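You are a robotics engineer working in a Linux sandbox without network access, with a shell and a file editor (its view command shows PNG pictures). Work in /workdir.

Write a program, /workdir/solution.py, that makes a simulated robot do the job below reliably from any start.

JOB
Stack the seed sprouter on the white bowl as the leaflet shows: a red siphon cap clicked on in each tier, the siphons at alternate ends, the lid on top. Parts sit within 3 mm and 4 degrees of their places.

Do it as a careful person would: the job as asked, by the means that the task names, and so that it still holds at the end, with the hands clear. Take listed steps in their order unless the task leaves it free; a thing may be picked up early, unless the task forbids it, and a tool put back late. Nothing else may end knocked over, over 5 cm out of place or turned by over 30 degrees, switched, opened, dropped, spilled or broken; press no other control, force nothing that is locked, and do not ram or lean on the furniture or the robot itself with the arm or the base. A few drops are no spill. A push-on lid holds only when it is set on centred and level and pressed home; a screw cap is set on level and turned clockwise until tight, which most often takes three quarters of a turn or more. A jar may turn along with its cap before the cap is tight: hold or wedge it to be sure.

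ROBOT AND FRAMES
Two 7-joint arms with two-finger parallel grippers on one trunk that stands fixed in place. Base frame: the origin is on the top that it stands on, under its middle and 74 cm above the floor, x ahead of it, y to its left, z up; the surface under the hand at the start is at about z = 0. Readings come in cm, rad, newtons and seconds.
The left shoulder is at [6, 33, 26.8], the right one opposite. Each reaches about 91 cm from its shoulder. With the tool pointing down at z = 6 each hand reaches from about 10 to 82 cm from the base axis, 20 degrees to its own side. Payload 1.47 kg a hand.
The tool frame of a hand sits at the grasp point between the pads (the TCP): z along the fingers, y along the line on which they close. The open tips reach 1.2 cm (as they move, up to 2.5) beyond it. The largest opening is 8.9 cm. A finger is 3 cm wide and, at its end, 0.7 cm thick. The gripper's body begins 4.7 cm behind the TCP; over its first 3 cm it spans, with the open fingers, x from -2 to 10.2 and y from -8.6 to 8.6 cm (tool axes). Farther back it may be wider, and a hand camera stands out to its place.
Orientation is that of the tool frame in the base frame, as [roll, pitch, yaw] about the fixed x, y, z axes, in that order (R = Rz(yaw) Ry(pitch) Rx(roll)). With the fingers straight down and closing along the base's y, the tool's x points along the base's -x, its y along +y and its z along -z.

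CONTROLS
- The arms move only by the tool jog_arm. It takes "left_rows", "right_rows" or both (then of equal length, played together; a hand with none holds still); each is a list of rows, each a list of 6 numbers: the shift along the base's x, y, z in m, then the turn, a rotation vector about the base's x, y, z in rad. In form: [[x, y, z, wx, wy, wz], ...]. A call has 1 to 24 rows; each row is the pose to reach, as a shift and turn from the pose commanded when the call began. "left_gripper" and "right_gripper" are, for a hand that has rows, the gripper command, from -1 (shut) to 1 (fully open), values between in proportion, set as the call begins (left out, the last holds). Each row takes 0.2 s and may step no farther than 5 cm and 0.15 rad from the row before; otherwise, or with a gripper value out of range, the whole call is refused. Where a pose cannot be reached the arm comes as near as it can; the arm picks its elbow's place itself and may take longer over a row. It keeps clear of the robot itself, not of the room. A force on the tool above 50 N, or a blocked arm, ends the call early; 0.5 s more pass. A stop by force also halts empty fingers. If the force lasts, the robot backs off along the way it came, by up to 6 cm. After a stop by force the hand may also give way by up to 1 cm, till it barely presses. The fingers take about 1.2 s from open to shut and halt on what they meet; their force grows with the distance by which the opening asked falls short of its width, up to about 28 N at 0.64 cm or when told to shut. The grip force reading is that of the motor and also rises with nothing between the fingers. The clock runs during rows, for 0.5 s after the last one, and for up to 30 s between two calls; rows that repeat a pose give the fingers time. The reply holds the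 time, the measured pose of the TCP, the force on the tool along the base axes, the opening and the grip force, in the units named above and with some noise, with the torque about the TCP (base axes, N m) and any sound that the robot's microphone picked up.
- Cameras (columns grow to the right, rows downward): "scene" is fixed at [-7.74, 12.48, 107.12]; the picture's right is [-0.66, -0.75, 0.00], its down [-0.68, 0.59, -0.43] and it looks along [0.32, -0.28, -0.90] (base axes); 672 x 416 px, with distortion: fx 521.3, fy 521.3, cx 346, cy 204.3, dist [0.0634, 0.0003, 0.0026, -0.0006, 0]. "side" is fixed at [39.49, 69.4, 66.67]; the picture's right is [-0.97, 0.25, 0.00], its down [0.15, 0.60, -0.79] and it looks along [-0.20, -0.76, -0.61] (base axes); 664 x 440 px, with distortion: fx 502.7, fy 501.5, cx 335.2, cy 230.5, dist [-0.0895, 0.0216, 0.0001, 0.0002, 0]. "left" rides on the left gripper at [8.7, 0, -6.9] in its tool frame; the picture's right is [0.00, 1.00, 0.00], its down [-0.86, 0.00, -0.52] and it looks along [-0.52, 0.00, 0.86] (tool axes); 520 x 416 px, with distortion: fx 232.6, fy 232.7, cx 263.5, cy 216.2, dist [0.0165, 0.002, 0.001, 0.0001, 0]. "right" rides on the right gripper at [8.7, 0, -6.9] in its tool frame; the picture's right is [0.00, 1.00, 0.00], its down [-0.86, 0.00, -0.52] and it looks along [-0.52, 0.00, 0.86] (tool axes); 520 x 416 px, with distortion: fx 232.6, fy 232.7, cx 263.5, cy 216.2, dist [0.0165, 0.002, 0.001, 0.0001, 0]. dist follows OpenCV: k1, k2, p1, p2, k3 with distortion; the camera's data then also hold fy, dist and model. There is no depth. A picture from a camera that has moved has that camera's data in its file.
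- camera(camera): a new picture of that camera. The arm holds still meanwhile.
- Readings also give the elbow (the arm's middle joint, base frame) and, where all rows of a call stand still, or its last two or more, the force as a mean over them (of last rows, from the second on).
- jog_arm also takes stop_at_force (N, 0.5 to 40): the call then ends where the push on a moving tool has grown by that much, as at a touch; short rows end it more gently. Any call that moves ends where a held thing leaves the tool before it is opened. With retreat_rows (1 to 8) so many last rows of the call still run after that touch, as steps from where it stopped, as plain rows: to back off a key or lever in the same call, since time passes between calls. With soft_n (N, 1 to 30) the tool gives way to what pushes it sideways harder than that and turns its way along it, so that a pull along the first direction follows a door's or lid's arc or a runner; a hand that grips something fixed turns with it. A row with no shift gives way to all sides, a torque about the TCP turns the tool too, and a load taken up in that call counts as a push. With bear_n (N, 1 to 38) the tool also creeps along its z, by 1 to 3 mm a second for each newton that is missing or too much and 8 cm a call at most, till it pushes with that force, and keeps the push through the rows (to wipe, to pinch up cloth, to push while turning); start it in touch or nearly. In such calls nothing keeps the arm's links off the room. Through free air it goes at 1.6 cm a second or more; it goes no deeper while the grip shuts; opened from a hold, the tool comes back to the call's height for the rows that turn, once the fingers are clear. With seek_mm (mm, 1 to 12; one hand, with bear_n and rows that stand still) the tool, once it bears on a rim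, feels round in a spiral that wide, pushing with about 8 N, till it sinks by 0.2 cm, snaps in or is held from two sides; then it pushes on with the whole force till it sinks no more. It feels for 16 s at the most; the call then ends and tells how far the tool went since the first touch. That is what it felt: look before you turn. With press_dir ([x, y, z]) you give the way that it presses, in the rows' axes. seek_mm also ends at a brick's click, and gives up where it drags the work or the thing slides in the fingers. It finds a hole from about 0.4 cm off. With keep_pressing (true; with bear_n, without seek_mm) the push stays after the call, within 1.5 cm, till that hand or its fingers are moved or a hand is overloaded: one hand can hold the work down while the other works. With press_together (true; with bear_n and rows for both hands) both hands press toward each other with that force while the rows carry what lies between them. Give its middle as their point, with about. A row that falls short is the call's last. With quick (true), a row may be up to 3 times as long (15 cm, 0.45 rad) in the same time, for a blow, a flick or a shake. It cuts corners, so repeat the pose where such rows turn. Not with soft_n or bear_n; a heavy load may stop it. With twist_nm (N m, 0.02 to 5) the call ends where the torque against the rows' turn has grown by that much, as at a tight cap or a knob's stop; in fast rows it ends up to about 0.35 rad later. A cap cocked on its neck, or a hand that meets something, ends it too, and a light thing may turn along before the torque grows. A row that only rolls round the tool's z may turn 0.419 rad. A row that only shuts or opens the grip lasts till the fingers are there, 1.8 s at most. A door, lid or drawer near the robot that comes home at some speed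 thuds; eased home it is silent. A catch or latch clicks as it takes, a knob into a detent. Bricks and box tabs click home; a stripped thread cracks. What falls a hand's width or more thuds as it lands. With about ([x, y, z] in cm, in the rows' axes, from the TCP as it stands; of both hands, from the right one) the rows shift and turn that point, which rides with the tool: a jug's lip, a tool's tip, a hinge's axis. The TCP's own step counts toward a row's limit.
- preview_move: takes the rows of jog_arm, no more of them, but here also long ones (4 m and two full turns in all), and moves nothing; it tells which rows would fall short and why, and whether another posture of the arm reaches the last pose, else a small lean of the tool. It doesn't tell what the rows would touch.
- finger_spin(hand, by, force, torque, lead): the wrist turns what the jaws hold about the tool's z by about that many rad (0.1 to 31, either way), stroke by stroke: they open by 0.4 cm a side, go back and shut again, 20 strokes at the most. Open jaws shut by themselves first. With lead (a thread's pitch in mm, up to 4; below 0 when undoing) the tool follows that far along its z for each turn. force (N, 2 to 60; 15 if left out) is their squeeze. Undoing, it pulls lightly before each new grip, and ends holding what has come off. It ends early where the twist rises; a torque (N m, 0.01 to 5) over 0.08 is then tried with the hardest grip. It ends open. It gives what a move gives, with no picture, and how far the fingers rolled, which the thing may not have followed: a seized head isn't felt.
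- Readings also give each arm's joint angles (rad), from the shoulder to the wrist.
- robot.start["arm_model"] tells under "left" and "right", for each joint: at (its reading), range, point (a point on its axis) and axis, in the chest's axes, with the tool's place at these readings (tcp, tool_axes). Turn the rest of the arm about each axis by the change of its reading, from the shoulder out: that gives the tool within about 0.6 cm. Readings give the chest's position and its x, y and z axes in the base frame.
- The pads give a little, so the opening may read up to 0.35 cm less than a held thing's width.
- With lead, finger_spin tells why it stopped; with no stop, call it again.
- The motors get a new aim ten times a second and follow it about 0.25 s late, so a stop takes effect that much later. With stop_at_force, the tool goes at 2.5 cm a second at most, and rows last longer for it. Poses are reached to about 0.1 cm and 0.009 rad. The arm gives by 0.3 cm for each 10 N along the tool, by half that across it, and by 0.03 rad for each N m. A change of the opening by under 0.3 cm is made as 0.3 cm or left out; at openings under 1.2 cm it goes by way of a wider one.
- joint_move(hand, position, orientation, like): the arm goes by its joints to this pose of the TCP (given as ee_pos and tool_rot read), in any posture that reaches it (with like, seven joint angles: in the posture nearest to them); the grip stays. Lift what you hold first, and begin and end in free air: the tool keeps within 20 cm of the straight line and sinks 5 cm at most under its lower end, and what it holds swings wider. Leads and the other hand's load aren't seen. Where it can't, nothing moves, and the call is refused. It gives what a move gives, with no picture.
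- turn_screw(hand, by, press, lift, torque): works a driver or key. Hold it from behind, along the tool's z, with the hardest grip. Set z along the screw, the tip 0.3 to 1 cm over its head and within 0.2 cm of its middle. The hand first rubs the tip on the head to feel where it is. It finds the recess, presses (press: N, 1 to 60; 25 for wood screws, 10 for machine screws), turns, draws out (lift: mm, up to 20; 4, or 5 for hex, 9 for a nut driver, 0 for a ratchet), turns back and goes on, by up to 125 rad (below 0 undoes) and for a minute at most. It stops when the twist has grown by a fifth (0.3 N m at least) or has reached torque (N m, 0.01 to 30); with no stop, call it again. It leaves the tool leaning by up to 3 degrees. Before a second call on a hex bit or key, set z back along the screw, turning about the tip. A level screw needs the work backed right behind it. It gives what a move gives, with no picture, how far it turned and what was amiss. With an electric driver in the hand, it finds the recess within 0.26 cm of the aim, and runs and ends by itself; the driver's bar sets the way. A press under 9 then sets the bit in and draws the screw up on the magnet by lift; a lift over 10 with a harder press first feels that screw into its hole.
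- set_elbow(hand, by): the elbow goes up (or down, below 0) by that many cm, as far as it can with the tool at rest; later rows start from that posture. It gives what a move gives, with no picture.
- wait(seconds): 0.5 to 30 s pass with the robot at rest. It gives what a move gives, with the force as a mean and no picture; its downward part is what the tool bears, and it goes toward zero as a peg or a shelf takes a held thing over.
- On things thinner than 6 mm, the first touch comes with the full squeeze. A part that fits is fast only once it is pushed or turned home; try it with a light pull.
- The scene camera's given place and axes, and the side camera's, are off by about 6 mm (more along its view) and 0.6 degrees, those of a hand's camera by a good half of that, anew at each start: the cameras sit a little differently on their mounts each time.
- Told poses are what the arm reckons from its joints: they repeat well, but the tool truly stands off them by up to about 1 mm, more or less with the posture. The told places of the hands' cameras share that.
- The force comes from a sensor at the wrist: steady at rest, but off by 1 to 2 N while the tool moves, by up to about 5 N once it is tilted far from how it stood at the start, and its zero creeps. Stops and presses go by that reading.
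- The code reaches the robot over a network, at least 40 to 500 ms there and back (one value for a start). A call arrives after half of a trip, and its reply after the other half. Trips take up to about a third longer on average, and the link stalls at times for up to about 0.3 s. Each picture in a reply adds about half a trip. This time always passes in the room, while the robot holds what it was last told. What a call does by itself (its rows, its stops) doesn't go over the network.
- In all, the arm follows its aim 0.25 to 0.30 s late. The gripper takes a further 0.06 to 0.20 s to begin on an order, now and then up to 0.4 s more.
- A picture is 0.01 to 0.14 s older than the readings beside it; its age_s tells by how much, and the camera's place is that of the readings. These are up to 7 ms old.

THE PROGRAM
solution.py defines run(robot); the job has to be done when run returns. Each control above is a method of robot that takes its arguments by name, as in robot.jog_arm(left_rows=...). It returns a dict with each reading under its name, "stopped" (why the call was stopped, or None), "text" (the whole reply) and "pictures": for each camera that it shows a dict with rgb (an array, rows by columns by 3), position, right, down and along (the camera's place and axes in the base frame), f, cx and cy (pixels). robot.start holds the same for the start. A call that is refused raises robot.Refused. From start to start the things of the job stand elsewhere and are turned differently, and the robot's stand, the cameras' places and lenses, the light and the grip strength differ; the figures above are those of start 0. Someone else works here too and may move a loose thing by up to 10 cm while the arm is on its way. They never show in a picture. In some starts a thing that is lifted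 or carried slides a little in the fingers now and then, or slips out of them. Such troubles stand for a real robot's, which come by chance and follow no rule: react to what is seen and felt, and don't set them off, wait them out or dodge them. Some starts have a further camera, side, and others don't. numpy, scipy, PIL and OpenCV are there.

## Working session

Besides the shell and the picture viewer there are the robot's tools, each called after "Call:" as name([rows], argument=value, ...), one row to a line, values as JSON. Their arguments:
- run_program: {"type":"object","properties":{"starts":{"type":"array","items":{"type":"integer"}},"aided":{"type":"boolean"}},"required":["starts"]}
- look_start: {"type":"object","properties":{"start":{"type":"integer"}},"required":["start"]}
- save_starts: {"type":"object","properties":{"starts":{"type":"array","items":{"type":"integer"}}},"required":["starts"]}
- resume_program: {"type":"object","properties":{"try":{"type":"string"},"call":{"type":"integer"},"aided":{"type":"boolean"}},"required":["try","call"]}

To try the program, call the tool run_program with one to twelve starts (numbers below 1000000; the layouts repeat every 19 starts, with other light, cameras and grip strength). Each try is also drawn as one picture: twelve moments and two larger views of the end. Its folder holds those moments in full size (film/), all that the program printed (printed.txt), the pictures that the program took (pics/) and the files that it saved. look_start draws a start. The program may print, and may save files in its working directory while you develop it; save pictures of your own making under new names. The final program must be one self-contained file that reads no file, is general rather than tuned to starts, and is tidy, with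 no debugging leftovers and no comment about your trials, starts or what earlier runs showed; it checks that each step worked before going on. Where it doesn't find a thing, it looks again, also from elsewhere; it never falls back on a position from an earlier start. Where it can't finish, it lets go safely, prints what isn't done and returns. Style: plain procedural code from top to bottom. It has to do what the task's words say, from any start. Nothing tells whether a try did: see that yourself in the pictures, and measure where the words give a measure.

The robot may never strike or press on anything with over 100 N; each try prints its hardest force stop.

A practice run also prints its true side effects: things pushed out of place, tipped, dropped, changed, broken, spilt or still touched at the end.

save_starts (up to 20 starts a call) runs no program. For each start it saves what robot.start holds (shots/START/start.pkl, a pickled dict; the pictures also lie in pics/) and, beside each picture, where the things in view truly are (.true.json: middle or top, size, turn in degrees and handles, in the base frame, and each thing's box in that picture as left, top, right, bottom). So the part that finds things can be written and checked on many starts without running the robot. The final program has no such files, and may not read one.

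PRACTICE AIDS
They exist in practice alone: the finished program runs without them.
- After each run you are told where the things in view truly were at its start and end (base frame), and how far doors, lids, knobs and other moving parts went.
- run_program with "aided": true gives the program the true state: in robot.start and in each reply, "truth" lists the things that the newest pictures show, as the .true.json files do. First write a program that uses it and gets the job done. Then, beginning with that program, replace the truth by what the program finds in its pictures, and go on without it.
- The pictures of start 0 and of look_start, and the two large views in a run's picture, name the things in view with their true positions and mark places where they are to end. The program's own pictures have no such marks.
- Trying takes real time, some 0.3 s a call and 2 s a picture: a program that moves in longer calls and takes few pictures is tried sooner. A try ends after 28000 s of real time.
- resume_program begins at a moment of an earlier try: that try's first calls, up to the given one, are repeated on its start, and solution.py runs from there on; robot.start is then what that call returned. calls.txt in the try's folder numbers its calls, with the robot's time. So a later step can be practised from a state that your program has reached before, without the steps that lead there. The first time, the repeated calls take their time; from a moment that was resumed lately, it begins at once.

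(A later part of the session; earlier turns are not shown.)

```bash
cd /workdir && cat src/c_vision.py
```

```text
# ---------------------------------------------------------------- pictures

def placed(item, points):
    return points @ item["R"].T + item["p"]


def moved(item, change, frame=None):
    """The thing shifted and turned in its own frame, or in another one."""
    origin, axes = frame or (item["p"], item["R"])
    rotation = Rotation.from_rotvec(axes @ change[3:]).as_matrix()
    return {**item, "p": origin + axes @ change[:3] + rotation @ (item["p"] - origin), "R": rotation @ item["R"]}


def held(hand):
    """What a hand holds, in the base frame."""
    p, R = pose(hand)
    load = state["load"][hand]
    return thing(load["kind"], p + R @ load["p"], R @ load["R"])


def in_tool(p, R, item):
    return thing(item["kind"], (item["p"] - p) @ R, R.T @ item["R"])


def corners(kind):
    """Points whose hull is the thing; for all but a cap, the first ring of them is the rim."""
    if kind == "cap":
        angles = np.linspace(0, 2 * np.pi, 32, endpoint=False)
        rings = ((CAP_RADIUS, -CAP_HALF), (CAP_RADIUS, CAP_HALF - 0.12), (CAP_RADIUS - 0.12, CAP_HALF))
        return np.vstack([np.c_[r * np.cos(angles), r * np.sin(angles), np.full(32, z)] for r, z in rings])
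    if kind == "leaflet":
        side = ((-1, 0), (LEAFLET_DEPTH, 0), (LEAFLET_SLOPE + 2, LEAFLET_HEIGHT), (LEAFLET_SLOPE - 0.5, LEAFLET_HEIGHT))
        return np.array([(x, s * (LEAFLET_HALF + 1), z) for x, z in side for s in (-1, 1)])
    rings = ((0, 0), (0, FOOT - DEPTH[kind]), (WALL, -DEPTH[kind]))
    return np.vstack([np.c_[outline(inset), np.full(len(outline()), z)] for inset, z in rings])


def in_camera(view, points):
    camera = moved(view["told"], state["mount"][view["name"]])
    return (points - camera["p"]) @ camera["R"]


def eye(view):
    return moved(view["told"], state["mount"][view["name"]])["p"]


def project(view, points):
    v = in_camera(view, points)
    x, y = np.clip(np.moveaxis(v[..., :2] / np.maximum(v[..., 2:], 0.05), -1, 0), -30, 30)
    k1, k2, p1, p2, k3 = view["dist"]
    r2 = np.minimum(x * x + y * y, 2.5)
    gain = 1 + r2 * (k1 + r2 * (k2 + r2 * k3))
    bent = [x * gain + 2 * p1 * x * y + p2 * (r2 + 2 * x * x), y * gain + p1 * (r2 + 2 * y * y) + 2 * p2 * x * y]
    return np.stack(bent, -1) * view["focal"] + view["centre"]


def ray(view, pixel):
    K = np.array([[view["focal"][0], 0, view["centre"][0]], [0, view["focal"][1], view["centre"][1]], [0, 0, 1]])
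    flat = cv2.undistortPoints(np.array([[pixel]], float), K, view["dist"])[0, 0]
    return unit(moved(view["told"], state["mount"][view["name"]])["R"] @ np.r_[flat, 1])


def sample(image, pixels):
    return map_coordinates(image, [pixels[..., 1], pixels[..., 0]], order=1, output=np.float32)


def cover(view, mask, points):
    """Blank out what lies behind the hull of these points."""
    ahead = points[in_camera(view, points)[:, 2] > 0.5]
    if len(ahead) >= 3:
        cv2.fillConvexPoly(mask, cv2.convexHull(project(view, ahead).round().astype(np.int32)), 0)


def past_hand(view, hand):
    """1 where the camera's own hand is not in the way."""
    mask = np.zeros(view["shape"], np.float32)
    mask[3:-3, 3:-3] = 1
    p, R = pose(hand)
    inner, tip = opening(hand) / 2, tip_reach(opening(hand))
    finger = ((-0.05, tip + 0.12), (0.8, tip + 0.12), (1.55, tip - 2), (1.7, tip - 4), (-0.05, -4.7))
    link = ((1.9, tip - 4.0), (4.6 - inner / 4, -4.7), (0, -4.7))
    for part in (finger, link):
        for side in (-1, 1):
            cover(view, mask, np.array([(x, side * (inner + y), z) for x in (-1.6, 1.6) for y, z in part]) @ R.T + p)
    cover(view, mask, np.array([(x, y, z) for x in (-3.0, 3.2) for y in (-6, 6) for z in (-4.55, -7)]) @ R.T + p)
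    return mask


def past_robot(view, hand):
    """1 where no part of the robot is in the way."""
    mask = view["near"].copy()
    star = unit(np.array([v for v in np.ndindex(3, 3, 3) if v != (1, 1, 1)]) - 1.0)
    for centre, radius in zip(POST_BALLS[:, :3], POST_BALLS[:, 3]):
        cover(view, mask, centre + radius * star)
    for arm in HANDS:
        centres, radii, _, links = robot_balls(arm, joints(arm), opening(arm))
        for centre, radius, link in zip(centres[0], radii, links):
            if arm != hand or link <= 2:
                cover(view, mask, centre + (radius + 0.5) * star)
    return mask


def take_picture(name):
    """A picture with maps of how green, white and red it is when set against the table's wood."""
    call("wait", seconds=0.5)
    return read_picture(name, call("camera", camera=name)["pictures"][name])


def read_picture(name, shot):
    p, R = pose(name)
    told = thing("camera", p + R @ CAMERA_PLACE, R @ np.c_[[0, 1, 0], CAMERA_DOWN, CAMERA_ALONG])
    view = {"name": name, "told": told, "shape": shot["rgb"].shape[:2],
            "focal": np.array([shot["f"], shot.get("fy", shot["f"])]), "centre": np.array([shot["cx"], shot["cy"]]),
            "dist": np.array(shot.get("dist", np.zeros(5)), float)}
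    view["near"] = past_hand(view, name)
    view["free"] = past_robot(view, name)
    rgb = cv2.GaussianBlur(np.asarray(shot["rgb"], np.float32), (0, 0), 0.7)
    if name not in state["wood"]:
        pixels = project(view, ground_grid(10, 60, -45, 50, 1.0, 0.0))
        colours = np.stack([sample(rgb[..., k], pixels) for k in range(3)], -1)[sample(view["free"], pixels) > 0.5]
        colours = (colours + 1) / (colours[:, :1] + 1)
        warm = colours[(colours[:, 1] < 0.97) & (colours[:, 1] > 0.55)]
        state["wood"][name] = np.median(warm[warm[:, 2] <= np.percentile(warm[:, 2], 75)], axis=0)
    r, g, b = np.moveaxis(rgb / state["wood"][name], -1, 0)
    plain = 0.68 * r + 0.32 * b
    view["bright"] = r
    view["blue"] = np.log((b + 6) / (r + 6))
    view["amount"] = {"green": g - plain, "white": b - r, "red": (r - g) / np.sqrt(r + g + 20)}
    green = np.clip((np.log((g + 6) / (plain + 6)) - 0.08) / 0.2, 0, 1)
    view["share"] = {"green": green, "white": np.clip((view["blue"] - 0.06) / 0.2, 0, 1) * (1 - green),
                     "red": np.clip((np.log((r + 6) / (g + 6)) - 0.1) / 0.4, 0, 1)}
    return view


def hide(view, items):
    """The same picture with these things blanked out."""
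    mask = view["free"].copy()
    for item in items:
        if item is not None:
            cover(view, mask, placed(item, corners(item["kind"]) * 1.04))
    return {**view, "free": mask}


def ground_grid(x0, x1, y0, y1, cell, z):
    y, x = np.meshgrid(np.arange(y0, y1, cell), np.arange(x0, x1, cell))
    return np.stack([x, y, np.full(x.shape, z)], -1)


def from_above(views, colour, grid):
    """How much of a colour the points of a grid show (0.5 where no picture has them), and which are seen."""
    total, weight = np.zeros((2,) + grid.shape[:-1], np.float32)
    for view in views:
        pixels = project(view, grid)
        steep = np.abs(unit(grid - eye(view))[..., 2]) ** 12 * (sample(view["free"], pixels) > 0.99)
        total += steep * sample(view["share"][colour], pixels)
        weight += steep
    return np.where(weight > 0, total / (weight + 1e-20), 0.5).astype(np.float32), weight > 0


# ---------------------------------------------------------------- fitting outlines

def hull_points(view, item, local):
    """Points of a thing evenly along the outline that these corners make in a picture, and the outline's normals."""
    v = in_camera(view, placed(item, local))
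    flat = v[:, :2] / np.maximum(v[:, 2:], 0.5)
    a = cv2.convexHull(flat.astype(np.float32), returnPoints=False)[:, 0]
    b = np.roll(a, -1)
    length = np.linalg.norm(flat[b] - flat[a], axis=1)
    ends = np.cumsum(length)
    along = np.linspace(0, ends[-1], 48 if item["kind"] == "cap" else 180, endpoint=False)
    k = np.searchsorted(ends, along, side="right")
    share = ((ends[k] - along) / length[k] / v[a[k], 2])[:, None]
    share /= share + ((along - ends[k] + length[k]) / length[k] / v[b[k], 2])[:, None]
    return local[b[k]] + share * (local[a[k]] - local[b[k]]), unit(flat[b[k]] - flat[a[k]])[:, ::-1] * [1, -1]


def contour(view, item, rim_only):
    """Where a thing's colour ends in a picture; a tier's glossy wall shows no green at a grazing angle."""
    local = corners(item["kind"])
    if item["kind"] == "cap":
        points, normals = hull_points(view, item, local)
        use = (points[:, 2] < 0.1 - CAP_HALF) | (not rim_only)
        return points[use], normals[use]
    rim, low = hull_points(view, item, local[:len(outline())]), hull_points(view, item, local)
    points, normals = np.vstack([rim[0], low[0]]), np.vstack([rim[1], low[1]])
    outward = unit(np.sign(points) * np.maximum(np.abs(points) - [HALF_LENGTH - CORNER, HALF_WIDTH - CORNER, 9], 0))
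    facing = (unit((eye(view) - item["p"]) @ item["R"] - points) * outward).sum(1)
    grazing, plain = (0.17, 0.32) if item["kind"] == "tier" else (0.0, -0.1)
    use = np.where(np.arange(len(points)) < len(rim[0]), facing < grazing,
                   (facing > plain) & (points[:, 2] < -1e-6) & (not rim_only))
    return points[use], normals[use]


def edge_points(view, item, reach, rim_only):
    """Where a thing's outline runs in a picture: its own points, their pixels and normals, and how many were sought."""
    points, normals = contour(view, item, rim_only)
    pixels = project(view, placed(item, points))
    use = (sample(view["free"], pixels + 3 * normals) > 0.99) & (sample(view["free"], pixels - 3 * normals) > 0.99)
    points, pixels, normals = points[use], pixels[use], normals[use]
    steps = np.arange(-reach - 4, reach + 4.1, 0.25)
    across = pixels[:, None] + steps[:, None] * normals[:, None]
    colour = COLOUR[item["kind"]]
    share = sample(view["share"][colour], across)
    profile = share if reach > 2 else sample(view["amount"][colour], across)
    fall = -gaussian_filter1d(profile, 3, axis=1, order=1)
    fall *= (sample(view["free"], across) > 0.99) * (1 - 0.4 * (steps / reach) ** 2 * (reach > 2))
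    best = fall[:, 16:-16].argmax(1) + 16
    rows = np.arange(len(best))
    before, peak, after = fall[rows, best - 1], fall[rows, best], fall[rows, best + 1]
    offset = steps[best] + 0.125 * np.clip((after - before) / np.maximum(2 * peak - before - after, 1e-6), -1, 1)
    good = (share[rows, best - 8] - share[rows, best + 12] > 0.25) & (peak >= np.maximum(before, after))
    return points[good], (pixels + offset[:, None] * normals)[good], normals[good], len(points)


def edge_errors(view, item, edges):
    points, pixels, normals, _ = edges
    return ((project(view, placed(item, points)) - pixels) * normals).sum(1)


def softened(errors, scale):
    """Errors far over the scale count less and less."""
    return np.sign(errors) * scale * np.sqrt(np.log1p((errors / scale) ** 2))


def fit(views, item, doubt, reaches=(12, 6, 3, 2, 2), rim_only=False, frame=None):
    """Lay a thing's outline on the pictures' edges; doubt tells how far each of its six freedoms may be off.

    The result also holds the share of the outline that was found, and how well that fixes its place.
    """
    doubt = np.array(doubt, float)
    blur = BLUR * (2.4 if item["kind"] == "cap" else 1)
    change = np.zeros(7)        # the seventh is how far blur and shade shift all edges outward

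    def errors(x):
        now = moved(item, x[:6] * doubt, frame)
        return np.concatenate([edge_errors(view, now, e) + blur * x[6] for view, e in zip(views, edges)])

    for reach in reaches:
        edges = [edge_points(view, moved(item, change[:6] * doubt, frame), reach, rim_only) for view in views]
        solution = least_squares(lambda x: np.r_[softened(errors(x), max(0.6, reach / 3)), x], change, max_nfev=25)
        change = solution.x
    left = np.abs(errors(change))
    J = solution.jac[:-7, :6][left < 1]
    spread = np.sqrt(np.diag(np.linalg.inv(J.T @ J + np.eye(6)))) * doubt
    return {**moved(item, change[:6] * doubt, frame), "found": (left < 1).sum() / max(sum(e[3] for e in edges), 8 if item["kind"] == "cap" else 20),
            "error": np.minimum(np.r_[left, np.abs(change)], 2).mean(), "spread": np.linalg.norm(spread[:3]), "edges": edges}


def best_change(view, item, changes, frame, rim_only):
    """Of these changes, the one that best lays a thing's outline on the edge of its colour."""
    points, normals = contour(view, item, rim_only)
    pixels = project(view, np.array([placed(moved(item, change, frame), points) for change in changes]))
    share, score = view["share"][COLOUR[item["kind"]]], 0.0
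    for width in (2, 4) if item["kind"] == "cap" else (3, 8):
        inner, outer = pixels - width * normals, pixels + width * normals
        score += (sample(share, inner) - sample(share, outer)) * sample(view["free"], inner) * sample(view["free"], outer)
    return changes[score.sum(1).argmax()]


def fit_mount(hand, bowl, sightings):
    """Correct a hand camera's told place from the bowl's rim in several pictures.

    Gives the bowl as it then stands, and whether all the pictures agree.
    """
    bowl = thing("bowl", [*bowl["p"][:2], BOWL_HEIGHT], turn("z", yaw_of(bowl["R"])))

    def errors(x):
        state["mount"][hand] = x[:6] * MOUNT_DOUBT
        now = moved(bowl, x[7:13] * STANDING["bowl"])
        return [edge_errors(view, {**now, "p": now["p"] + ARM_DOUBT * off}, edges) + BLUR * x[6]
                for (view, edges), off in zip(sightings, x[13:].reshape(-1, 3))]

    x = np.zeros(13 + 3 * len(sightings))
    for scale in (8.0, 0.8):
        x = least_squares(lambda x: np.r_[softened(np.concatenate(errors(x)), scale), x], x, max_nfev=30).x
    left = np.array([np.median(np.abs(e)) for e in errors(x)])
    log("   mount", hand, state["mount"][hand][:3], np.degrees(state["mount"][hand][3:]), "bias", BLUR * x[6], left, moved(bowl, x[7:13] * STANDING["bowl"])["p"], "arm", np.abs(x[13:]).max() * ARM_DOUBT)
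    return moved(bowl, x[7:13] * STANDING["bowl"]), left.max() < 0.7 and np.abs(x[13:]).max() < 6


# ---------------------------------------------------------------- finding things

def find_trays(views, kind, height, box, count):
    """The best places for a bowl, tier or lid within a box (x0, x1, y0, y1), each with its score."""
    cell = 0.4
    grid = ground_grid(box[0] - 10, box[1] + 10, box[2] - 10, box[3] + 10, cell, height - (1.5 if kind == "tier" else 0))
    image = from_above(views, COLOUR[kind], grid)[0]
    stamp = ground_grid(-10.4, 10.5, -10.4, 10.5, cell, 0.0)
    if kind == "tier":
        glare = from_above(views, "white", grid)[0]
        bonus = np.minimum(cv2.blur(image, (25, 25)) - 0.5, 0)
        image = np.maximum(image, np.minimum(image + glare, 0.7))
    else:
        green, seen = from_above(views, "green", grid + UP * (1.0 if kind == "lid" else -2.0))
        knob = np.minimum(cv2.dilate(cv2.blur(green * seen, (3, 3)), np.ones((7, 7))), 0.8)
        bonus = 0.6 * (knob - 0.8 if kind == "lid" else -knob)
    yaws = np.arange(0, 180, 6)
    scores = []
    for yaw in yaws:
        d = across_outline(stamp @ turn("z", yaw))
        inner, outer = (d < -0.2) & (d > -2.5), (d > 0.2) & (d < 1.6)
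        kernel = (inner / inner.sum() - 0.8 * outer / outer.sum()).astype(np.float32)
        scores.append(cv2.filter2D(image, -1, kernel) + bonus)
    scores = np.array(scores)[:, 25:-25, 25:-25]
    grid = grid[25:-25, 25:-25]
    found = []
    for _ in range(count):
        k, i, j = np.unravel_index(scores.argmax(), scores.shape)
        found.append({**thing(kind, [*grid[i, j, :2], height], turn("z", yaws[k])), "score": scores[k, i, j]})
        scores[:, across_outline((grid - found[-1]["p"]) @ found[-1]["R"]) < 3.5] = -1
    return found


def find_leaflet(views):
    """The leaflet is a long white sheet whose lower edge stands on the table, facing the robot."""
    grid = ground_grid(25, 80, -60, 70, 0.5, 0.0)
    image = from_above(views, "white", grid)[0]
    stamp = ground_grid(-10, 10.1, -26, 26.1, 0.5, 0.0)
    best = (-np.inf, None)
    for yaw in np.arange(-16, 17, 1.0):
        x, y, _ = np.moveaxis(stamp @ turn("z", yaw), -1, 0)
        inner = (x > 0) & (x < 2) & (np.abs(y) < LEAFLET_HALF)
        outer = (np.abs(x) < 2) & (np.abs(y) < LEAFLET_HALF + 3) & ~inner
        score = cv2.filter2D(image, -1, (inner / inner.sum() - outer / outer.sum()).astype(np.float32))
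        if score.max() > best[0]:
            best = (score.max(), thing("leaflet", grid.reshape(-1, 3)[score.argmax()], turn("z", yaw)))
    log("leaflet", best[0], best[1]["p"], yaw_of(best[1]["R"]))
    return best[1] if best[0] > 0.4 else None


def find_table_ends(views):
    """How far the wood runs to the right, where a wall stands, and to the left."""
    grid = ground_grid(12, 42, -90, 90, 1.0, 0.0)
    white, seen = from_above(views, "white", grid)
    wood = ((white < 0.25) & seen).mean(0) > 0.35
    return grid[0, wood, 1].min() + 1.5, grid[0, wood, 1].max()


def red_spots(view, height):
    """Cap-sized red spots: each with its place at this height, its pixel and its outline."""
    count, labels, stats, centres = cv2.connectedComponentsWithStats(
        ((view["share"]["red"] > 0.7) & (view["free"] > 0)).astype(np.uint8))
    spots = []
    for k in np.flatnonzero(stats[1:count, 4] >= 5) + 1:
        direction = ray(view, centres[k])
        p = eye(view) + direction * (height - eye(view)[2]) / min(direction[2], -0.1)
        area = stats[k, 4] * (in_camera(view, p)[2] / view["focal"][0]) ** 2
        if 0.5 < area < 16 and view["share"]["red"][labels == k].max() > 0.99:
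            hull = cv2.convexHull(np.argwhere(labels == k)[:, ::-1].astype(np.float32))[:, 0]
            spots.append({"p": p, "pixel": hull.min(0) / 2 + hull.max(0) / 2, "hull": hull, "area": area})
    return spots


def fit_cap(views, spots):
    """A cap from its spot in each of two or more pictures, with either end taken for the shut one."""
    across = [np.eye(3) - np.outer(d, d) for d in (ray(view, spot["pixel"]) for view, spot in zip(views, spots))]
    p = np.linalg.solve(sum(across), sum(M @ eye(view) for M, view in zip(across, views)))
    angles = np.linspace(0, 2 * np.pi, 16, endpoint=False)
    ways = np.array([np.cos(angles), np.sin(angles)])

    def misfit(cap):
        gaps = [(project(view, placed(cap, corners("cap"))) @ ways).max(0) - (spot["hull"] @ ways).max(0)
                for view, spot in zip(views, spots)]
        return sum(np.var(gap[:8] + gap[8:]) for gap in gaps)

    caps = []
    for tilts, lean_doubt in (((0,), 0.01), ((90,), 0.01), ((30, 60), 0.3)):
        guesses = [thing("cap", p, turn("z", yaw) @ turn("y", tilt)) for tilt in tilts for yaw in range(0, 360, 12)]
        guess = min(guesses, key=misfit)
        level = (p, turn("z", np.degrees(np.arctan2(-guess["R"][0, 1], guess["R"][1, 1]))))
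        cap = fit(views, guess, (1, 1, 1, 0.01, lean_doubt, 0.5), (4, 3, 2, 2), frame=level)
        leaning = 15 < tilt_of(cap["R"]) % 90 < 75
        if leaning or lean_doubt < 0.1:
            caps.append((cap["found"] - cap["error"] / 3 - 0.06 * leaning, cap))
    log("   cap fits", [(round(tilt_of(c["R"])), round(c["found"], 2), round(c["error"], 2)) for _, c in caps])
    cap = max(caps, key=lambda pair: pair[0])[1]
    tilt, heading = tilt_of(cap["R"]), np.degrees(np.arctan2(cap["R"][1, 2], cap["R"][0, 2]))
    return {**cap, "R": turn("z", heading) @ turn("y", tilt if 15 < tilt % 90 < 75 else 90 * round(tilt / 90))}


def hole_votes(view, cap):
    """Above 0 where the picture shows that the cap's z points to its shut end, below 0 for the reverse.

    The open end has a hole that is darker than the wall on either side of it.
    """
    sight = unit(eye(view) - cap["p"]) @ cap["R"]
    end, across = np.sign(sight[2]), unit(np.cross(UP, sight) + [1e-3, 0, 0])
    a, b = np.meshgrid([-0.66, 0.66, -0.25, -0.12, 0, 0.12, 0.25], np.linspace(-0.3, 0.3, 7))
    pixels = project(view, placed(cap, UP * end * CAP_HALF + a[..., None] * across + b[..., None] * np.cross(UP, across)))
    if sample(view["free"], pixels).min() < 0.99 or sample(view["share"]["red"], pixels[:, :2]).mean(0).min() < 0.3:
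        return 0.0
    bright = sample(view["bright"], pixels)
    ratio = np.percentile(bright[:, 2:], 20) / bright[:, :2].mean(0).min()
    log("   end", end, "facing", abs(sight[2]), "ratio", ratio) if abs(sight[2]) > 0.33 else None
    return end * np.clip((ratio - 0.87) / 0.12, -1, 1) * np.clip((abs(sight[2]) - 0.33) / 0.22, 0, 1)


def spigot_votes(view, tier):
    """Above 0 where the spigot is at the tier's +x end: it is round, and the ribs stop short of it."""
    marks = []
    for end in (1, -1):
        patch = ground_grid(4.0, 6.3, -3.2, 3.21, 0.08, -3.5) * [end, 1, 1]
        pixels = project(view, placed(tier, patch))
        if sample(view["free"], pixels).mean() < 0.95:
            return 0.0
        image = np.log(sample(view["bright"], pixels) + 10)
        side, strips = np.abs(patch[0, :, 1]), image.mean(0)
        ribs = np.abs(strips - gaussian_filter1d(strips, 3))[(side > 1.4) & (side < 3)].mean()
        marks.append(np.log((np.abs(image[4:] - image[:-4])[:, side < 1.0].mean() + 1e-3) / (ribs + 1e-3)))
    log("   spigot", marks[0] - marks[1])
    return marks[0] - marks[1]


def dot_votes(view, bowl):
    """Above 0 where the picture shows that the bowl's blue dot is on its -y wall, below 0 for the reverse."""
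    angles = np.linspace(0, 2 * np.pi, 12, endpoint=False)
    for side in (-1, 1):
        middle = np.array([0.0, side * HALF_WIDTH, -BOWL_HEIGHT / 2])
        disc = middle + 0.55 * np.c_[np.cos(angles), np.zeros(12), np.sin(angles)]
        pixels = project(view, placed(bowl, np.array([disc, disc + [2.3, 0, 0], disc - [2.3, 0, 0]])))
        facing = unit(eye(view) - placed(bowl, middle)) @ bowl["R"][:, 1] * side
        if facing > 0.25 and sample(view["free"], pixels).min() > 0.99:
            blue = sample(view["blue"], pixels).mean(1)
            log("   dot side", side, "facing", facing, blue[0] - blue[1:].mean())
            return -side * np.clip((blue[0] - blue[1:].mean() - 0.12) / 0.1, -1, 1)
    return 0.0
```

```bash
cd /workdir && cat src/d_look.py src/e_handle.py
```

```text
# ---------------------------------------------------------------- looking about

def busy_penalty(hand):
    """It is worth a little to go on with the arm that is at work."""
    return 0.6 * (np.abs(joints(hand) - PARKED).max() < 0.2)


def aim(target, eyes, hands=HANDS, most=22.0):
    """A plan to put a hand camera at one of these (cost, place), with the target well in its picture."""
    options = []
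    for cost, place in eyes:
        sight = unit(target - place)
        for lean in (CAMERA_SLANT, 12.0, -8.0):
            for yaw in range(0, 360, 30):
                R = tool_axes(yaw, lean)
                off = np.degrees(np.arccos(min(1.0, sight @ R @ CAMERA_ALONG)))
                if off < most and sight @ R @ CAMERA_DOWN < 0.15:
                    options.append({"cost": cost + off / 50, "route": [(place - R @ CAMERA_PLACE, R)]})
    return cheapest(choose(hand, [{**option, "cost": option["cost"] + busy_penalty(hand)} for option in options],
                           WIDE, floor=SAFE_HEIGHT + 0.4) for hand in hands)


def look(plan):
    if not (plan and travel(plan)):
        return None
    set_gap(plan["hand"], WIDE)
    return take_picture(plan["hand"])


def look_down(target, height, hands=HANDS):
    eyes = [(np.hypot(x, y) / 3 + up / 5, target + [x, y, height + up])
            for x, y in ((0, 0), (3, 0), (0, 3), (0, -3), (7, 0)) for up in (0, 4)]
    return look(aim(target, eyes, hands))


def nearer_hand(item):
    return "left" if item["p"][1] > 0 else "right"


def box_round(item, reach):
    x, y, _ = item["p"]
    return x - reach, x + reach, y - reach, y + reach


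def same_way(item, like):
    """These things look the same after half a turn: take the way round that is nearer to the known one."""
    return item if item["R"][:, 0] @ like["R"][:, 0] > 0 else {**item, "R": item["R"] @ turn("z", 180)}


def well_seen(item, share=0.6):
    return item is not None and item["found"] > share and item["spread"] < 0.25


def stack_top():
    return stack_parts()[-1]


def note_stack(top):
    yaw = yaw_of(top["R"]) + 180 * max(state["level"] - 1, 0)
    state["bowl"] = thing("bowl", top["p"] - UP * TIER_RISE * state["level"], turn("z", yaw))
    if state["level"] == 0 or np.linalg.norm(top["p"][:2] - state["plumb"]) > 0.5:
        state["plumb"] = top["p"][:2]


def find_stack(view):
    """Measure the stack's top rim anew; someone may have shifted it."""
    top = stack_top()
    doubt = (1, 1, 0.1, 0.003, 0.003, 0.1)
    seen = fit([view], top, doubt, rim_only=True)
    if not well_seen(seen, 0.75):
        view = hide(view, [state["leaflet"]])
        rough = find_trays([view], top["kind"], top["p"][2], box_round(top, 12), 1)[0]
        again = fit([view], same_way(rough, top), doubt, rim_only=True)
        seen = again if again["found"] > seen["found"] else seen
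    log("   stack", seen["p"], yaw_of(seen["R"]), "shift", seen["p"] - top["p"], "found", seen["found"], seen["spread"], "tilt", tilt_of(seen["R"]), off_truth(seen))
    if not well_seen(seen, 0.55) or abs(seen["p"][2] - top["p"][2]) > 0.5:
        return False
    note_stack(seen)
    return True


def look_at_stack():
    """A picture from above in which the stack was found, or None."""
    for height in (18, 23, 30):
        view = look_down(stack_top()["p"], height)
        if view and find_stack(view):
            return view
    return None


def extra_views():
    """Pictures from over the corners and the middle of the table."""
    views = []
    for x, y in ((22, 40), (45, 45), (33, 0), (14, -14), (24, state["side"] + 14), (48, state["side"] + 16)):
        views.append(look_down(np.array([x, y, 0.0]), 34))
    return [view for view in views if view]


def survey(thorough=False):
    """Find roughly all that is not stacked yet; tells whether all of it was found."""
    views = extra_views() if thorough else []
    for hand in sorted(HANDS, key=busy_penalty) * 2:
        go_to(hand, LOOKOUT)
    for hand in HANDS:
        set_gap(hand, WIDE)
        views.append(take_picture(hand))
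    if state["leaflet"] is None:
        state["leaflet"] = find_leaflet(views)
        state["side"], state["end"] = find_table_ends(views)
        if state["leaflet"] is not None:
            state["front"] = state["leaflet"]["p"][0] + LEAFLET_DEPTH
    views = [hide(view, [state["leaflet"]]) for view in views]
    table = (6, state["front"] - 5, state["side"] + 3, state["end"] - 3)
    lid = find_trays(views, "lid", BOARD + DEPTH["lid"], table, 1)[0]
    state["lid"] = lid if lid["score"] > 0.55 else None
    if state["level"] == 0 and state["astray"] is None:
        bowl = find_trays([hide(view, [state["lid"]]) for view in views], "bowl", BOWL_HEIGHT, table, 1)[0]
        if bowl["score"] > 0.5 and (state["bowl"] is None or np.linalg.norm(bowl["p"] - state["bowl"]["p"]) > 3):
            state["bowl"] = same_way(bowl, state["bowl"] or bowl)
    others = [hide(view, stack_parts() + [state["lid"]]) for view in views]
    tiers = find_trays(others, "tier", BOARD + DEPTH["tier"], table, 5)
    taken = [item["p"] for item in stack_parts() + [state["lid"]] if item is not None] + list(SHOULDER.values())
    state["tiers"] = [tier for tier in tiers if tier["score"] > 0.42
                      and all(np.linalg.norm((tier["p"] - p)[:2]) > 6 for p in taken)][:3 - state["level"]]
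    state["caps"] = []
    for view in sorted(views, key=lambda view: eye(view)[1]):
        for spot in red_spots(hide(view, stack_parts()), 1.5):
            x, y, _ = spot["p"]
            known = [cap for cap in state["caps"] if cap["source"] is not view]
            if -12 < x < state["front"] + 3 and state["side"] - 3 < y < state["end"] + 1:
                if all(np.linalg.norm(cap["p"] - spot["p"]) > 3 for cap in known):
                    state["caps"].append({**thing("cap", spot["p"], np.eye(3)), "source": view})
    log("survey", *[(t["kind"], t["p"], round(t["score"], 2)) for t in [lid] + tiers], "caps", [c["p"] for c in state["caps"]], "bowl", state["bowl"] and state["bowl"]["p"], state["side"], state["end"])
    return all_found()


def all_found():
    loose = len(state["tiers"]) + len(state["caps"]) + (state["lid"] is not None) + (state["astray"] is not None)
    return state["bowl"] is not None and loose + state["level"] + state["clicked"] + state["capped"] >= 7


def bowl_views(hand):
    """Where to look at the bowl from: near and far, off the picture's middle, and from both long sides."""
    bowl = state["bowl"]
    outward = yaw_of(np.c_[bowl["p"] - SHOULDER[hand]])
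    views = []
    for yaw, aside, height in ((130, 0, 17), (0, 11, 24), (0, -11, 24), (-130, 0, 19)):
        options = []
        for swing in (0, 20, -20, 40, -40):
            for lean in (CAMERA_SLANT, 18.0):
                R = tool_axes(outward + yaw + swing, lean)
                place = bowl["p"] + UP * height + aside * R[:, 1]
                options.append({"cost": abs(swing) / 40 + (lean < 20), "route": [(place - R @ CAMERA_PLACE, R)]})
        views.append(options)
    for side in (90, -90):
        options = []
        for swing in (0, 15, -15, 30, -30):
            for slant in (44, 36):
                R = tool_axes(yaw_of(bowl["R"]) + side + swing, CAMERA_SLANT - slant)
                route = [(bowl["p"] - R @ (22 * CAMERA_ALONG + CAMERA_PLACE), R)]
                options.append({"cost": abs(swing) / 30 + (slant < 40), "route": route})
        views.insert(1 if (yaw_of(bowl["R"]) + side - outward) % 360 < 180 else -1, options)
    return views


def calibrate(hand):
    """Learn how the hand's camera really sits, from the bowl; also see on which side the bowl's blue dot is."""
    sightings, plans = [], bowl_views(hand)
    for options in plans:
        view = look(choose(hand, options, WIDE, floor=SAFE_HEIGHT + 0.4))
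        if view is None:
            continue
        view = hide(view, [state["leaflet"], state["lid"]])
        rough = same_way(find_trays([view], "bowl", BOWL_HEIGHT, box_round(state["bowl"], 12), 1)[0], state["bowl"])
        seen = fit([view], rough, (2, 2, 1, 0.02, 0.02, 0.2), rim_only=True)
        log("   bowl", seen["p"], yaw_of(seen["R"]), rough["score"], seen["found"], seen["spread"])
        if rough["score"] > 0.4 and np.linalg.norm((rough["p"] - state["bowl"]["p"])[:2]) > 3:
            state["bowl"] = rough
            return False
        if well_seen(seen):
            sightings.append((view, seen["edges"][0]))
    if len(sightings) < 4:
        return False
    bowl, agree = fit_mount(hand, state["bowl"], sightings)
    if not agree:
        state["mount"][hand] = np.zeros(6)
        return False
    state["dot"] += sum(dot_votes(view, bowl) for view, _ in sightings)
    note_stack(bowl)
    return True


def measure_tray(view, item):
    """A loose tier or the lid in a near picture, wherever it now stands."""
    kind = item["kind"]
    masked = hide(view, [other for other in obstacles([item]) if other["kind"] in ("leaflet", "bowl")])
    seen = fit([view], item, STANDING[kind])
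    if not well_seen(seen, 0.8):
        for rough in find_trays([masked], kind, item["p"][2], box_round(item, 12), 2):
            taken = any(np.linalg.norm((rough["p"] - o["p"])[:2]) < 4 for o in obstacles([item]) if o["kind"] == kind)
            for doubt in (STANDING[kind], (3, 3, 3, 0.3, 0.3, 0.3)) if rough["score"] > 0.35 and not taken else ():
                again = fit([view], same_way(rough, item), doubt, (20, 12, 6, 3, 2, 2))
                seen = again if again["found"] > seen["found"] + 0.05 else seen
    log("  ", kind, seen["p"], yaw_of(seen["R"]), "tilt", tilt_of(seen["R"]), "shift", seen["p"] - item["p"], "found", seen["found"], seen["spread"], off_truth(seen))
    if not well_seen(seen):
        return None
    shift = np.linalg.norm((seen["p"] - item["p"])[:2])
    item.update(p=seen["p"], R=seen["R"])
    return shift


def inspect_tray(item):
    """Look at a loose tier or the lid from straight above; of a tier, also see at which end its spigot is."""
    votes = 0.0
    for height in (18, 21, 16, 24):
        view = look_down(item["p"], height, [nearer_hand(item)]) or look_down(item["p"], height)
        shift = measure_tray(view, item) if view else None
        if shift is None or shift > 2.5:
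            continue
        votes += spigot_votes(view, item) if item["kind"] == "tier" else 9.0
        if abs(votes) > 1.5:
            item["R"] = item["R"] @ turn("z", 0 if votes > 0 else 180)
            return True
    return False


def nearest_spot(view, cap, reach=12.0):
    """The red spot that is this cap, and none of the others."""
    others = [c for c in state["caps"] if c is not cap]
    spots = red_spots(hide(view, [state["leaflet"]]), cap["p"][2])
    if state["clicked"] == state["level"] or cap["p"][2] < BOWL_HEIGHT:
        spots = [s for s in spots if all(sample(hide(view, stack_parts())["free"], s["pixel"][None]) > 0)]
    spots = [s for s in spots if np.linalg.norm(s["p"] - cap["p"]) < min(
        [reach] + [max(d, 12 * (d > 2.5)) for d in (np.linalg.norm((s["p"] - c["p"])[:2]) for c in others)])]
    return min(spots, key=lambda spot: np.linalg.norm(spot["p"] - cap["p"]), default=None)


def cap_eyes(cap, views, ends):
    """Places to see a cap from: in free sight, well apart from the earlier ones and, if asked, facing an end."""
    eyes = []
    blocking = obstacles([cap])
    for slant in (0, 20, 35, 48):
        for heading in range(0, 360, 30) if slant else (0,):
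            way = turn("z", heading) @ turn("y", slant) @ UP
            line = cap["p"] + np.linspace(1.5, 16, 20)[:, None] * way
            nearest = min([np.degrees(np.arccos(min(1, way @ unit(eye(view) - cap["p"])))) for view in views] + [40])
            room = min([distance_to(item, line).min() for item in blocking] + [1.6])
            facing = abs(way @ cap["R"][:, 2]) if ends else 1.0
            if room > 0.4 and nearest > 18 and facing > 0.45:
                cost = (40 - nearest) / 12 + 2.5 * (1.6 - room) + (0 if views else slant / 30) + 8 * max(0.72 - facing, 0)
                eyes += [(cost, cap["p"] + 19 * way), (cost + 0.5, cap["p"] + 23 * way)]
    return eyes


def inspect_cap(cap, hands=HANDS):
    """Look at a cap from several sides till its place and axis are known; also try to see which end is open."""
    views, spots, known = [], [], False
    for _ in range(7):
        plan = aim(cap["p"], cap_eyes(cap, views, known), [views[0]["name"]] if views else hands)
        if known and (plan is None or plan["cost"] > 6 or len(views) > 3):
            break
        if plan is None and views:
            hands, views, spots = [other(views[0]["name"])], [], []
            continue
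        view = look(plan)
        if view is None:
            continue
        spot = nearest_spot(view, cap)
        if spot is None:
            return False
        if np.linalg.norm(spot["p"] - cap["p"]) > 2.5:
            views, spots, known = [], [], False
            cap["p"] = spot["p"]
            continue
        views, spots = views + [view], spots + [spot]
        if len(views) == 1:
            cap["p"] = spot["p"]
            continue
        seen = fit_cap(views[-3:], spots[-3:])
        log("   cap", seen["p"], seen["R"][:, 2], "found", seen["found"], seen["spread"], off_truth(seen))
        known = well_seen(seen, 0.7) and seen["p"][2] > 0.3
        if not known:
            views, spots = views[-1:], spots[-1:]
            continue
        votes = sum(hole_votes(view, seen) for view in views)
        cap.update(p=seen["p"], R=seen["R"] @ turn("x", 0 if votes >= 0 else 180), sure=abs(votes) >= 0.8)
        if cap["sure"]:
            break
    return known
# ---------------------------------------------------------------- taking and putting down

def holding(hand):
    load = state["load"][hand]
    return load is not None and HELD_GAP[load["kind"]][0] < opening(hand) < HELD_GAP[load["kind"]][1]


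def tool_for(item, load):
    """The tool pose at which a thing that sits so in the hand has this pose."""
    R = item["R"] @ load["R"].T
    return item["p"] - R @ load["p"], R


def grip(item, p, R, gap, cost=0.0):
    """The option of taking a thing at this tool pose; one that is like a failed grip costs more."""
    for place, axes, blocked in state["failed"]:
        if np.linalg.norm(place - item["p"]) < 2.0 and abs(axes[:, 1] @ R[:, 1]) > 0.9:
            cost += 4.0 if blocked else 1.0 + 1.5 * (angle_between(axes, R) < 15)
    load = in_tool(p, R, item)
    return {"cost": cost, "load": load, "gap": gap, "route": [(p, R), hover_over(p, R, gap, load)]}


def forget(item):
    state["tiers"] = [tier for tier in state["tiers"] if tier is not item]
    state["caps"] = [cap for cap in state["caps"] if cap is not item]
    state["lid"] = None if state["lid"] is item else state["lid"]


def squared(load):
    """How a thing sits in the hand once the pads have drawn it to their middle and turned it flat to them."""
    R = load["R"]
    if load["kind"] == "tier":
        k = np.abs(R[1, :2]).argmax()
        normal = R[:, k] * np.sign(R[1, k])
        touched, twist = -np.sign(load["p"][1]) * normal * ([HALF_LENGTH, HALF_WIDTH][k] - WALL / 2), np.cross(normal, [0, 1, 0])
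    else:
        touched = R[:, 2] * (load["kind"] == "lid")
        twist = np.cross(R[:, 2], unit(R[:, 2] * ([0, 1, 0] if abs(R[1, 2]) > 0.7 else [1, 0, 1])))
    rotation = Rotation.from_rotvec(twist).as_matrix()
    return thing(load["kind"], (load["p"] + touched) * [1, 0, 1] - rotation @ touched, rotation @ R)


def firmness(middle, axis):
    """How well the pads cover a cap with this middle and axis in the tool frame, from 0 to 1."""
    points = middle[..., None, :] + np.linspace(-CAP_HALF, CAP_HALF, 23)[:, None] * axis
    by_ends = 0.35 * (abs(axis[1]) > 0.7)
    depth = np.minimum(PAD_HALF - np.abs(points[..., 0]), tip_reach(2 * CAP_RADIUS) + by_ends - points[..., 2])
    return np.clip(depth / 0.4, 0, 1).mean(-1)


def take(item, plan):
    """From the pose over a thing: go down, shut the fingers on it and lift it."""
    hand = plan["hand"]
    p, R = tool_for(item, plan["load"])
    over = np.r_[p[:2], pose(hand)[0][2]]
    short = lower(hand, p, R) if settle(hand, over, R) else 9.0
    now = in_tool(*pose(hand), item)
    blocked = short > 0.3 and not (item["kind"] == "cap" and short < 1.2 and firmness(now["p"], now["R"][:, 2]) > 0.14)
    if short > 0.08:
        rise(hand, 0.1)
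    if not blocked:
        set_gap(hand, 0)
        state["load"][hand] = squared(in_tool(*pose(hand), item))
        log("   shut", opening(hand), force(hand), state["load"][hand]["p"])
    if holding(hand):
        forget(item)
        state["taken"] = item
        if not (rise(hand, 1.0, pace=0.3) or jog(hand, over, pace=1.2)) and holding(hand):
            return True
    else:
        state["failed"].append((item["p"], R, blocked))
    return False


def clicked():
    return "snap" in state["heard"] or "click" in state["heard"]


def press(hand, newtons):
    """Press down harder and harder, easing off any side load, till a click is heard or this force is reached."""
    zero, way = force(hand), [np.zeros(3)]
    for _ in range(16):
        push = force(hand) - zero
        if clicked() or push[2] > newtons - 1:
            break
        shift = np.r_[np.clip(0.02 * push[:2], -0.15, 0.15), -np.clip(0.03 * (newtons - push[2]), 0.06, 0.2)]
        if call("jog_arm", **{hand + "_rows": [np.r_[shift / 100, 0, 0, 0].tolist()] * 2})["stopped"]:
            return
        way.append(way[-1] + shift)
        log("   press", pose(hand)[0], force(hand), state["heard"])
    call("jog_arm", **{hand + "_rows": [np.r_[(step - way[-1]) / 100, 0, 0, 0].tolist() for step in way[::-1]]})


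def let_go(hand):
    """Open the fingers a little and draw them straight up."""
    state["load"][hand] = None
    set_gap(hand, max(opening(hand) + 1.0, OPEN_GAP["tier"]))
    rise(hand, 3.5, pace=1.0)


def free_places(kind):
    """The places where tiers or the lid once stood, and where there is room for such a thing now."""
    points = corners(kind) * [1, 1, 0] * (2.5 if kind == "cap" else 1) + UP
    return [place for place in state["places"] if (kind != "cap" or place["kind"] == "tier")
            and all(distance_to(item, placed(place, points)).min() > 0.2 for item in obstacles())]


def put_back(hand):
    """Set down what a hand still holds, as it stood before, on a free place."""
    load = state["load"][hand]
    if holding(hand):
        come_clear(hand)
        options = []
        for place in free_places(load["kind"]):
            for yaw in range(0, 360, 30 if load["kind"] == "cap" else 180):
                if load["kind"] == "cap":
                    R = turn("z", yaw) @ state["taken"]["R"]
                    goal = thing("cap", place["p"] + UP * cap_height(R[2, 2]), R)
                else:
                    goal = thing(load["kind"], place["p"] + UP * DEPTH[load["kind"]], place["R"] @ turn("z", yaw))
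                p, R = tool_for(goal, load)
                options.append({"cost": np.linalg.norm(p - pose(hand)[0]) / 30,
                                "route": [(p, R), hover_over(p, R, opening(hand), load)]})
        plan = choose(hand, options, opening(hand), load)
        if plan:
            travel(plan)
        for _ in range(8):
            p, R = pose(hand)
            if not holding(hand) or jog(hand, p - UP * 4, pace=0.2, stop_at_force=3.5):
                break
    if load is not None:
        let_go(hand)


def check_load(hand, view):
    """See how the held thing sits in the fingers now; it may have slid.

    Of a cap, one picture cannot tell which way it slid, so one that did counts as not held well.
    """
    item, frame = held(hand), pose(hand)
    kind = item["kind"]
    doubt = np.array(SLIDE[kind])
    view = hide({**view, "free": view["near"]}, [state["leaflet"]] * (kind == "lid"))
    seen = fit([view], item, doubt, (6, 3, 2, 2), kind == "cap", frame)
    if kind == "cap":
        log("   cap in hand", in_tool(*frame, seen)["p"] - state["load"][hand]["p"], "found", seen["found"], off_truth(item))
        return seen["found"] > 0.5 and np.linalg.norm(seen["p"] - item["p"]) < 0.3
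    if seen["found"] < 0.85:
        slides = [np.array([x, 0, z, 0, pitch, 0]) for x in np.arange(-1.6, 1.7, 0.2) for z in np.arange(-0.6, 1.7, 0.3)
                  for pitch in np.arange(-0.21, 0.22, 0.035)]
        again = fit([view], moved(item, best_change(view, item, slides, frame, False), frame), doubt, frame=frame)
        seen = again if again["found"] > seen["found"] + 0.05 else seen
    log("   in hand", in_tool(*frame, seen)["p"], "shift", in_tool(*frame, seen)["p"] - state["load"][hand]["p"], "turn", np.degrees(Rotation.from_matrix(frame[1].T @ seen["R"] @ item["R"].T @ frame[1]).as_rotvec()), "found", seen["found"], seen["spread"], off_truth(seen))
    if well_seen(seen):
        state["load"][hand] = in_tool(*frame, seen)
    return well_seen(seen)


def look_pose(R, load):
    """Where, with these tool axes, the camera sees the stack's rim past what the hand holds."""
    top = stack_top()
    ahead, aside = unit(R[:, 0] * [1, 1, 0]), unit(R[:, 1] * [1, 1, 0])
    length, width = np.abs(np.array([ahead, aside]) @ top["R"][:, :2]) @ [HALF_LENGTH, HALF_WIDTH]
    offset = {"tier": (length - 1.5) * ahead + (width - 1.5) * np.sign(load["p"][1]) * aside + UP * 15,
              "cap": (length - 1.5) * ahead + UP * 15, "lid": 2.0 * ahead + UP * 21}[load["kind"]]
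    return top["p"] + offset - R @ CAMERA_PLACE, R


def seats(kind):
    """The ways in which the next thing of this kind may sit on the stack."""
    top = stack_top()
    if kind == "tier":
        return [tier_seat(state["level"])]
    if kind == "lid":
        return [thing("lid", top["p"] + UP * LID_PLATE, top["R"] @ turn("z", yaw)) for yaw in (0, 180)]
    return [thing("cap", placed(top, SPIGOT + UP * CAP_HALF), top["R"] @ turn("z", yaw)) for yaw in range(0, 360, 15)]


def seat_options(load):
    """Routes from a seat on the stack up to the pose for looking at it, for a thing that sits so in the hand."""
    options = []
    for way, seat in enumerate(seats(load["kind"])):
        p, R = tool_for(seat, load)
        askew = abs(R[:, 1] @ stack_top()["R"][:, 0]) if load["kind"] == "cap" else 0.0
        if askew < 0.3:
            options.append({"cost": 4 * askew, "way": way, "route": [(p, R), (p + UP * 4, R), look_pose(R, load)]})
    return options


def bring_to_stack(hand):
    """Carry the held thing to just over its seat, measuring both on the way; gives the seat, or None."""
    load = state["load"][hand]
    for _ in range(3):
        plan = choose(hand, seat_options(load), opening(hand), spare=stack_parts())
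        before = stack_top()["p"]
        if not (plan and travel(plan) and holding(hand) and find_stack(hide(take_picture(hand), [held(hand)]))):
            return None
        if np.linalg.norm(stack_top()["p"] - before) < 1.5:
            break
    seat = seats(load["kind"])[plan["way"]]
    for _ in range(3):
        p, R = tool_for(seat, state["load"][hand])
        over = p + UP * (4.2 if load["kind"] == "cap" else 2.6)
        if jog(hand, np.r_[p[:2], max(pose(hand)[0][2] - 2, over[2])], R, pace=1.2) or not settle(hand, over, R):
            return None
        if not (holding(hand) and check_load(hand, take_picture(hand))):
            return None
        if np.linalg.norm(tool_for(seat, state["load"][hand])[0] - p) < 0.3:
            return seat
    return None


# ---------------------------------------------------------------- tiers and lid

def tray_grips(item):
    """Ways to hold the lid by its knob, or to pinch a tier's wall.

    Best is a long side, 2 cm behind its middle: then the camera looks down inside the front wall and sees a clean rim.
    """
    if item["kind"] == "lid":
        local = [(abs(swing) / 10, UP * (tip_reach(2 * KNOB_RADIUS) + 0.35), yaw + swing)
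                 for yaw in (90, -90) for swing in (0, 15, -15)]
    else:
        z = tip_reach(WALL) - 2.0
        local = [(cost, [-ahead * way, side * (HALF_WIDTH - WALL / 2), z], 90 - 90 * way)
                 for ahead, cost in ((2, 0), (4, 1.5), (0, 2), (-2, 2), (-4, 3)) for side in (1, -1) for way in (1, -1)]
        local += [(3.5, [WALL / 2 - HALF_LENGTH, 0, z], yaw) for yaw in (90, -90)]
    return [grip(item, placed(item, np.array(p)), item["R"] @ tool_axes(yaw), OPEN_GAP[item["kind"]], cost)
            for cost, p, yaw in local]


def tray_plan(item, hand):
    """The best grip with which this hand can both take a tier or the lid and seat it."""
    options = tray_grips(item)
    onward = [(k, seat["route"]) for k, option in enumerate(options) for seat in seat_options(option["load"])]
    costs = best_postures(hand, [route for _, route in onward], 1.0, None, stack_parts(), -0.5)[0]
    for k, option in enumerate(options):
        option["cost"] += busy_penalty(hand) + min(cost for (owner, _), cost in zip(onward, costs) if owner == k)
    return choose(hand, [option for option in options if option["cost"] < np.inf], OPEN_GAP[item["kind"]], spare=[item])


def take_tray(item):
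    """Pick up a tier or the lid, unless it has been moved since it was inspected; gives the hand that holds it."""
    for _ in range(3):
        plan = cheapest(tray_plan(item, hand) for hand in HANDS) if inspect_tray(item) else None
        log("  grip", plan and (plan["hand"], plan["cost"], plan["load"]["p"], plan["posture"]))
        if plan is None or not travel(plan):
            break
        set_gap(plan["hand"], plan["gap"])
        before = dict(item)
        shift = measure_tray(take_picture(plan["hand"]), item)
        if shift is not None and shift < 0.5 and angle_between(item["R"], before["R"]) < 4:
            item.update(before)
            if tilt_of(item["R"]) < 2 and item["p"][2] < BOARD + DEPTH[item["kind"]] + 0.5:
                state["places"].append({**item, "p": item["p"] - UP * DEPTH[item["kind"]]})
            return plan["hand"] if take(item, plan) else None
    return None


def nest(hand):
    """Lower the held tier or lid till its foot is inside the rim below, and let go of it.

    The foot has a little play, which is used to keep the stack plumb over the bowl.
    """
    for nudge in ((0, 0), (0, 0), (0.12, 0.1), (-0.12, -0.1), (0.12, -0.1), (-0.12, 0.1)):
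        seat = bring_to_stack(hand)
        if seat is None:
            return False
        seat["p"][:2] += np.clip(0.6 * (state["plumb"] - seat["p"][:2]), -0.06, 0.06)
        p, R = tool_for(moved(seat, np.r_[nudge, np.zeros(4)]), state["load"][hand])
        settle(hand, p + UP * 1.3, R)
        short = lower(hand, p - UP * 0.4, R) - 0.4
        log("  nest", short, state["read"][hand + "_ft_torque"])
        if not holding(hand):
            return False
        if -0.3 < short < 0.33:
            let_go(hand)
            return True
        rise(hand, 3.0)
    return False


def on_stack(kind, view):
    """The tier or lid that lies on the stack, if one does, and whether it is seated there."""
    seat = seats(kind)[0]
    seen = fit([view], seat, (1, 1, 0.5, 0.05, 0.05, 0.1), rim_only=True)
    if not well_seen(seen, 0.8):
        rough = find_trays([view], kind, seat["p"][2], box_round(seat, 7), 1)[0]
        again = fit([view], same_way(rough, seat), (2, 2, 1.5, 0.2, 0.2, 0.2), (20, 12, 6, 3, 2, 2))
        seen = again if again["found"] > seen["found"] + 0.05 else seen
    off = in_tool(seat["p"], seat["R"], seen)
    log("  on stack", kind, off["p"], "yaw", yaw_of(off["R"]), "tilt", tilt_of(seen["R"]), "found", seen["found"], seen["spread"], off_truth(seen))
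    if not well_seen(seen) or off["p"][2] < -2.0:
        return None, False
    seated = abs(off["p"][2]) < 0.25 and tilt_of(seen["R"]) < 1.6 and np.linalg.norm(off["p"][:2]) < 1.0
    return seen, seated and (kind == "lid" or spigot_votes(view, seen) > -1)


def check_top(kind, hands=HANDS):
    """Look whether the next tier, or the lid, sits on the stack as it should; one that lies askew is noted as loose."""
    view = look_down(seats(kind)[0]["p"], 18, hands) or look_down(seats(kind)[0]["p"], 18)
    seen, seated = on_stack(kind, view) if view else (None, False)
    state["astray"] = None if seated else seen
    if view and seen is None:
        find_stack(view)
    if seated and kind == "tier":
        state["level"] += 1
        note_stack(seen)
    return seated


def stack_tier(attempt):
    """Stack the next tier; the one nearest to the caps goes first, which makes room for handling them."""
    caps = np.mean([cap["p"] for cap in state["caps"]] or [np.zeros(3)], axis=0)
    tiers = sorted(state["tiers"], key=lambda tier: np.linalg.norm(tier["p"] - caps))
    hand = take_tray(state["astray"] or tiers[attempt // 2 % len(tiers)]) if tiers else None
    return hand is not None and nest(hand) and check_top("tier", [hand])


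def close_lid(attempt):
    hand = take_tray(state["lid"]) if state["lid"] else None
    return hand is not None and nest(hand) and check_top("lid", [hand])
```

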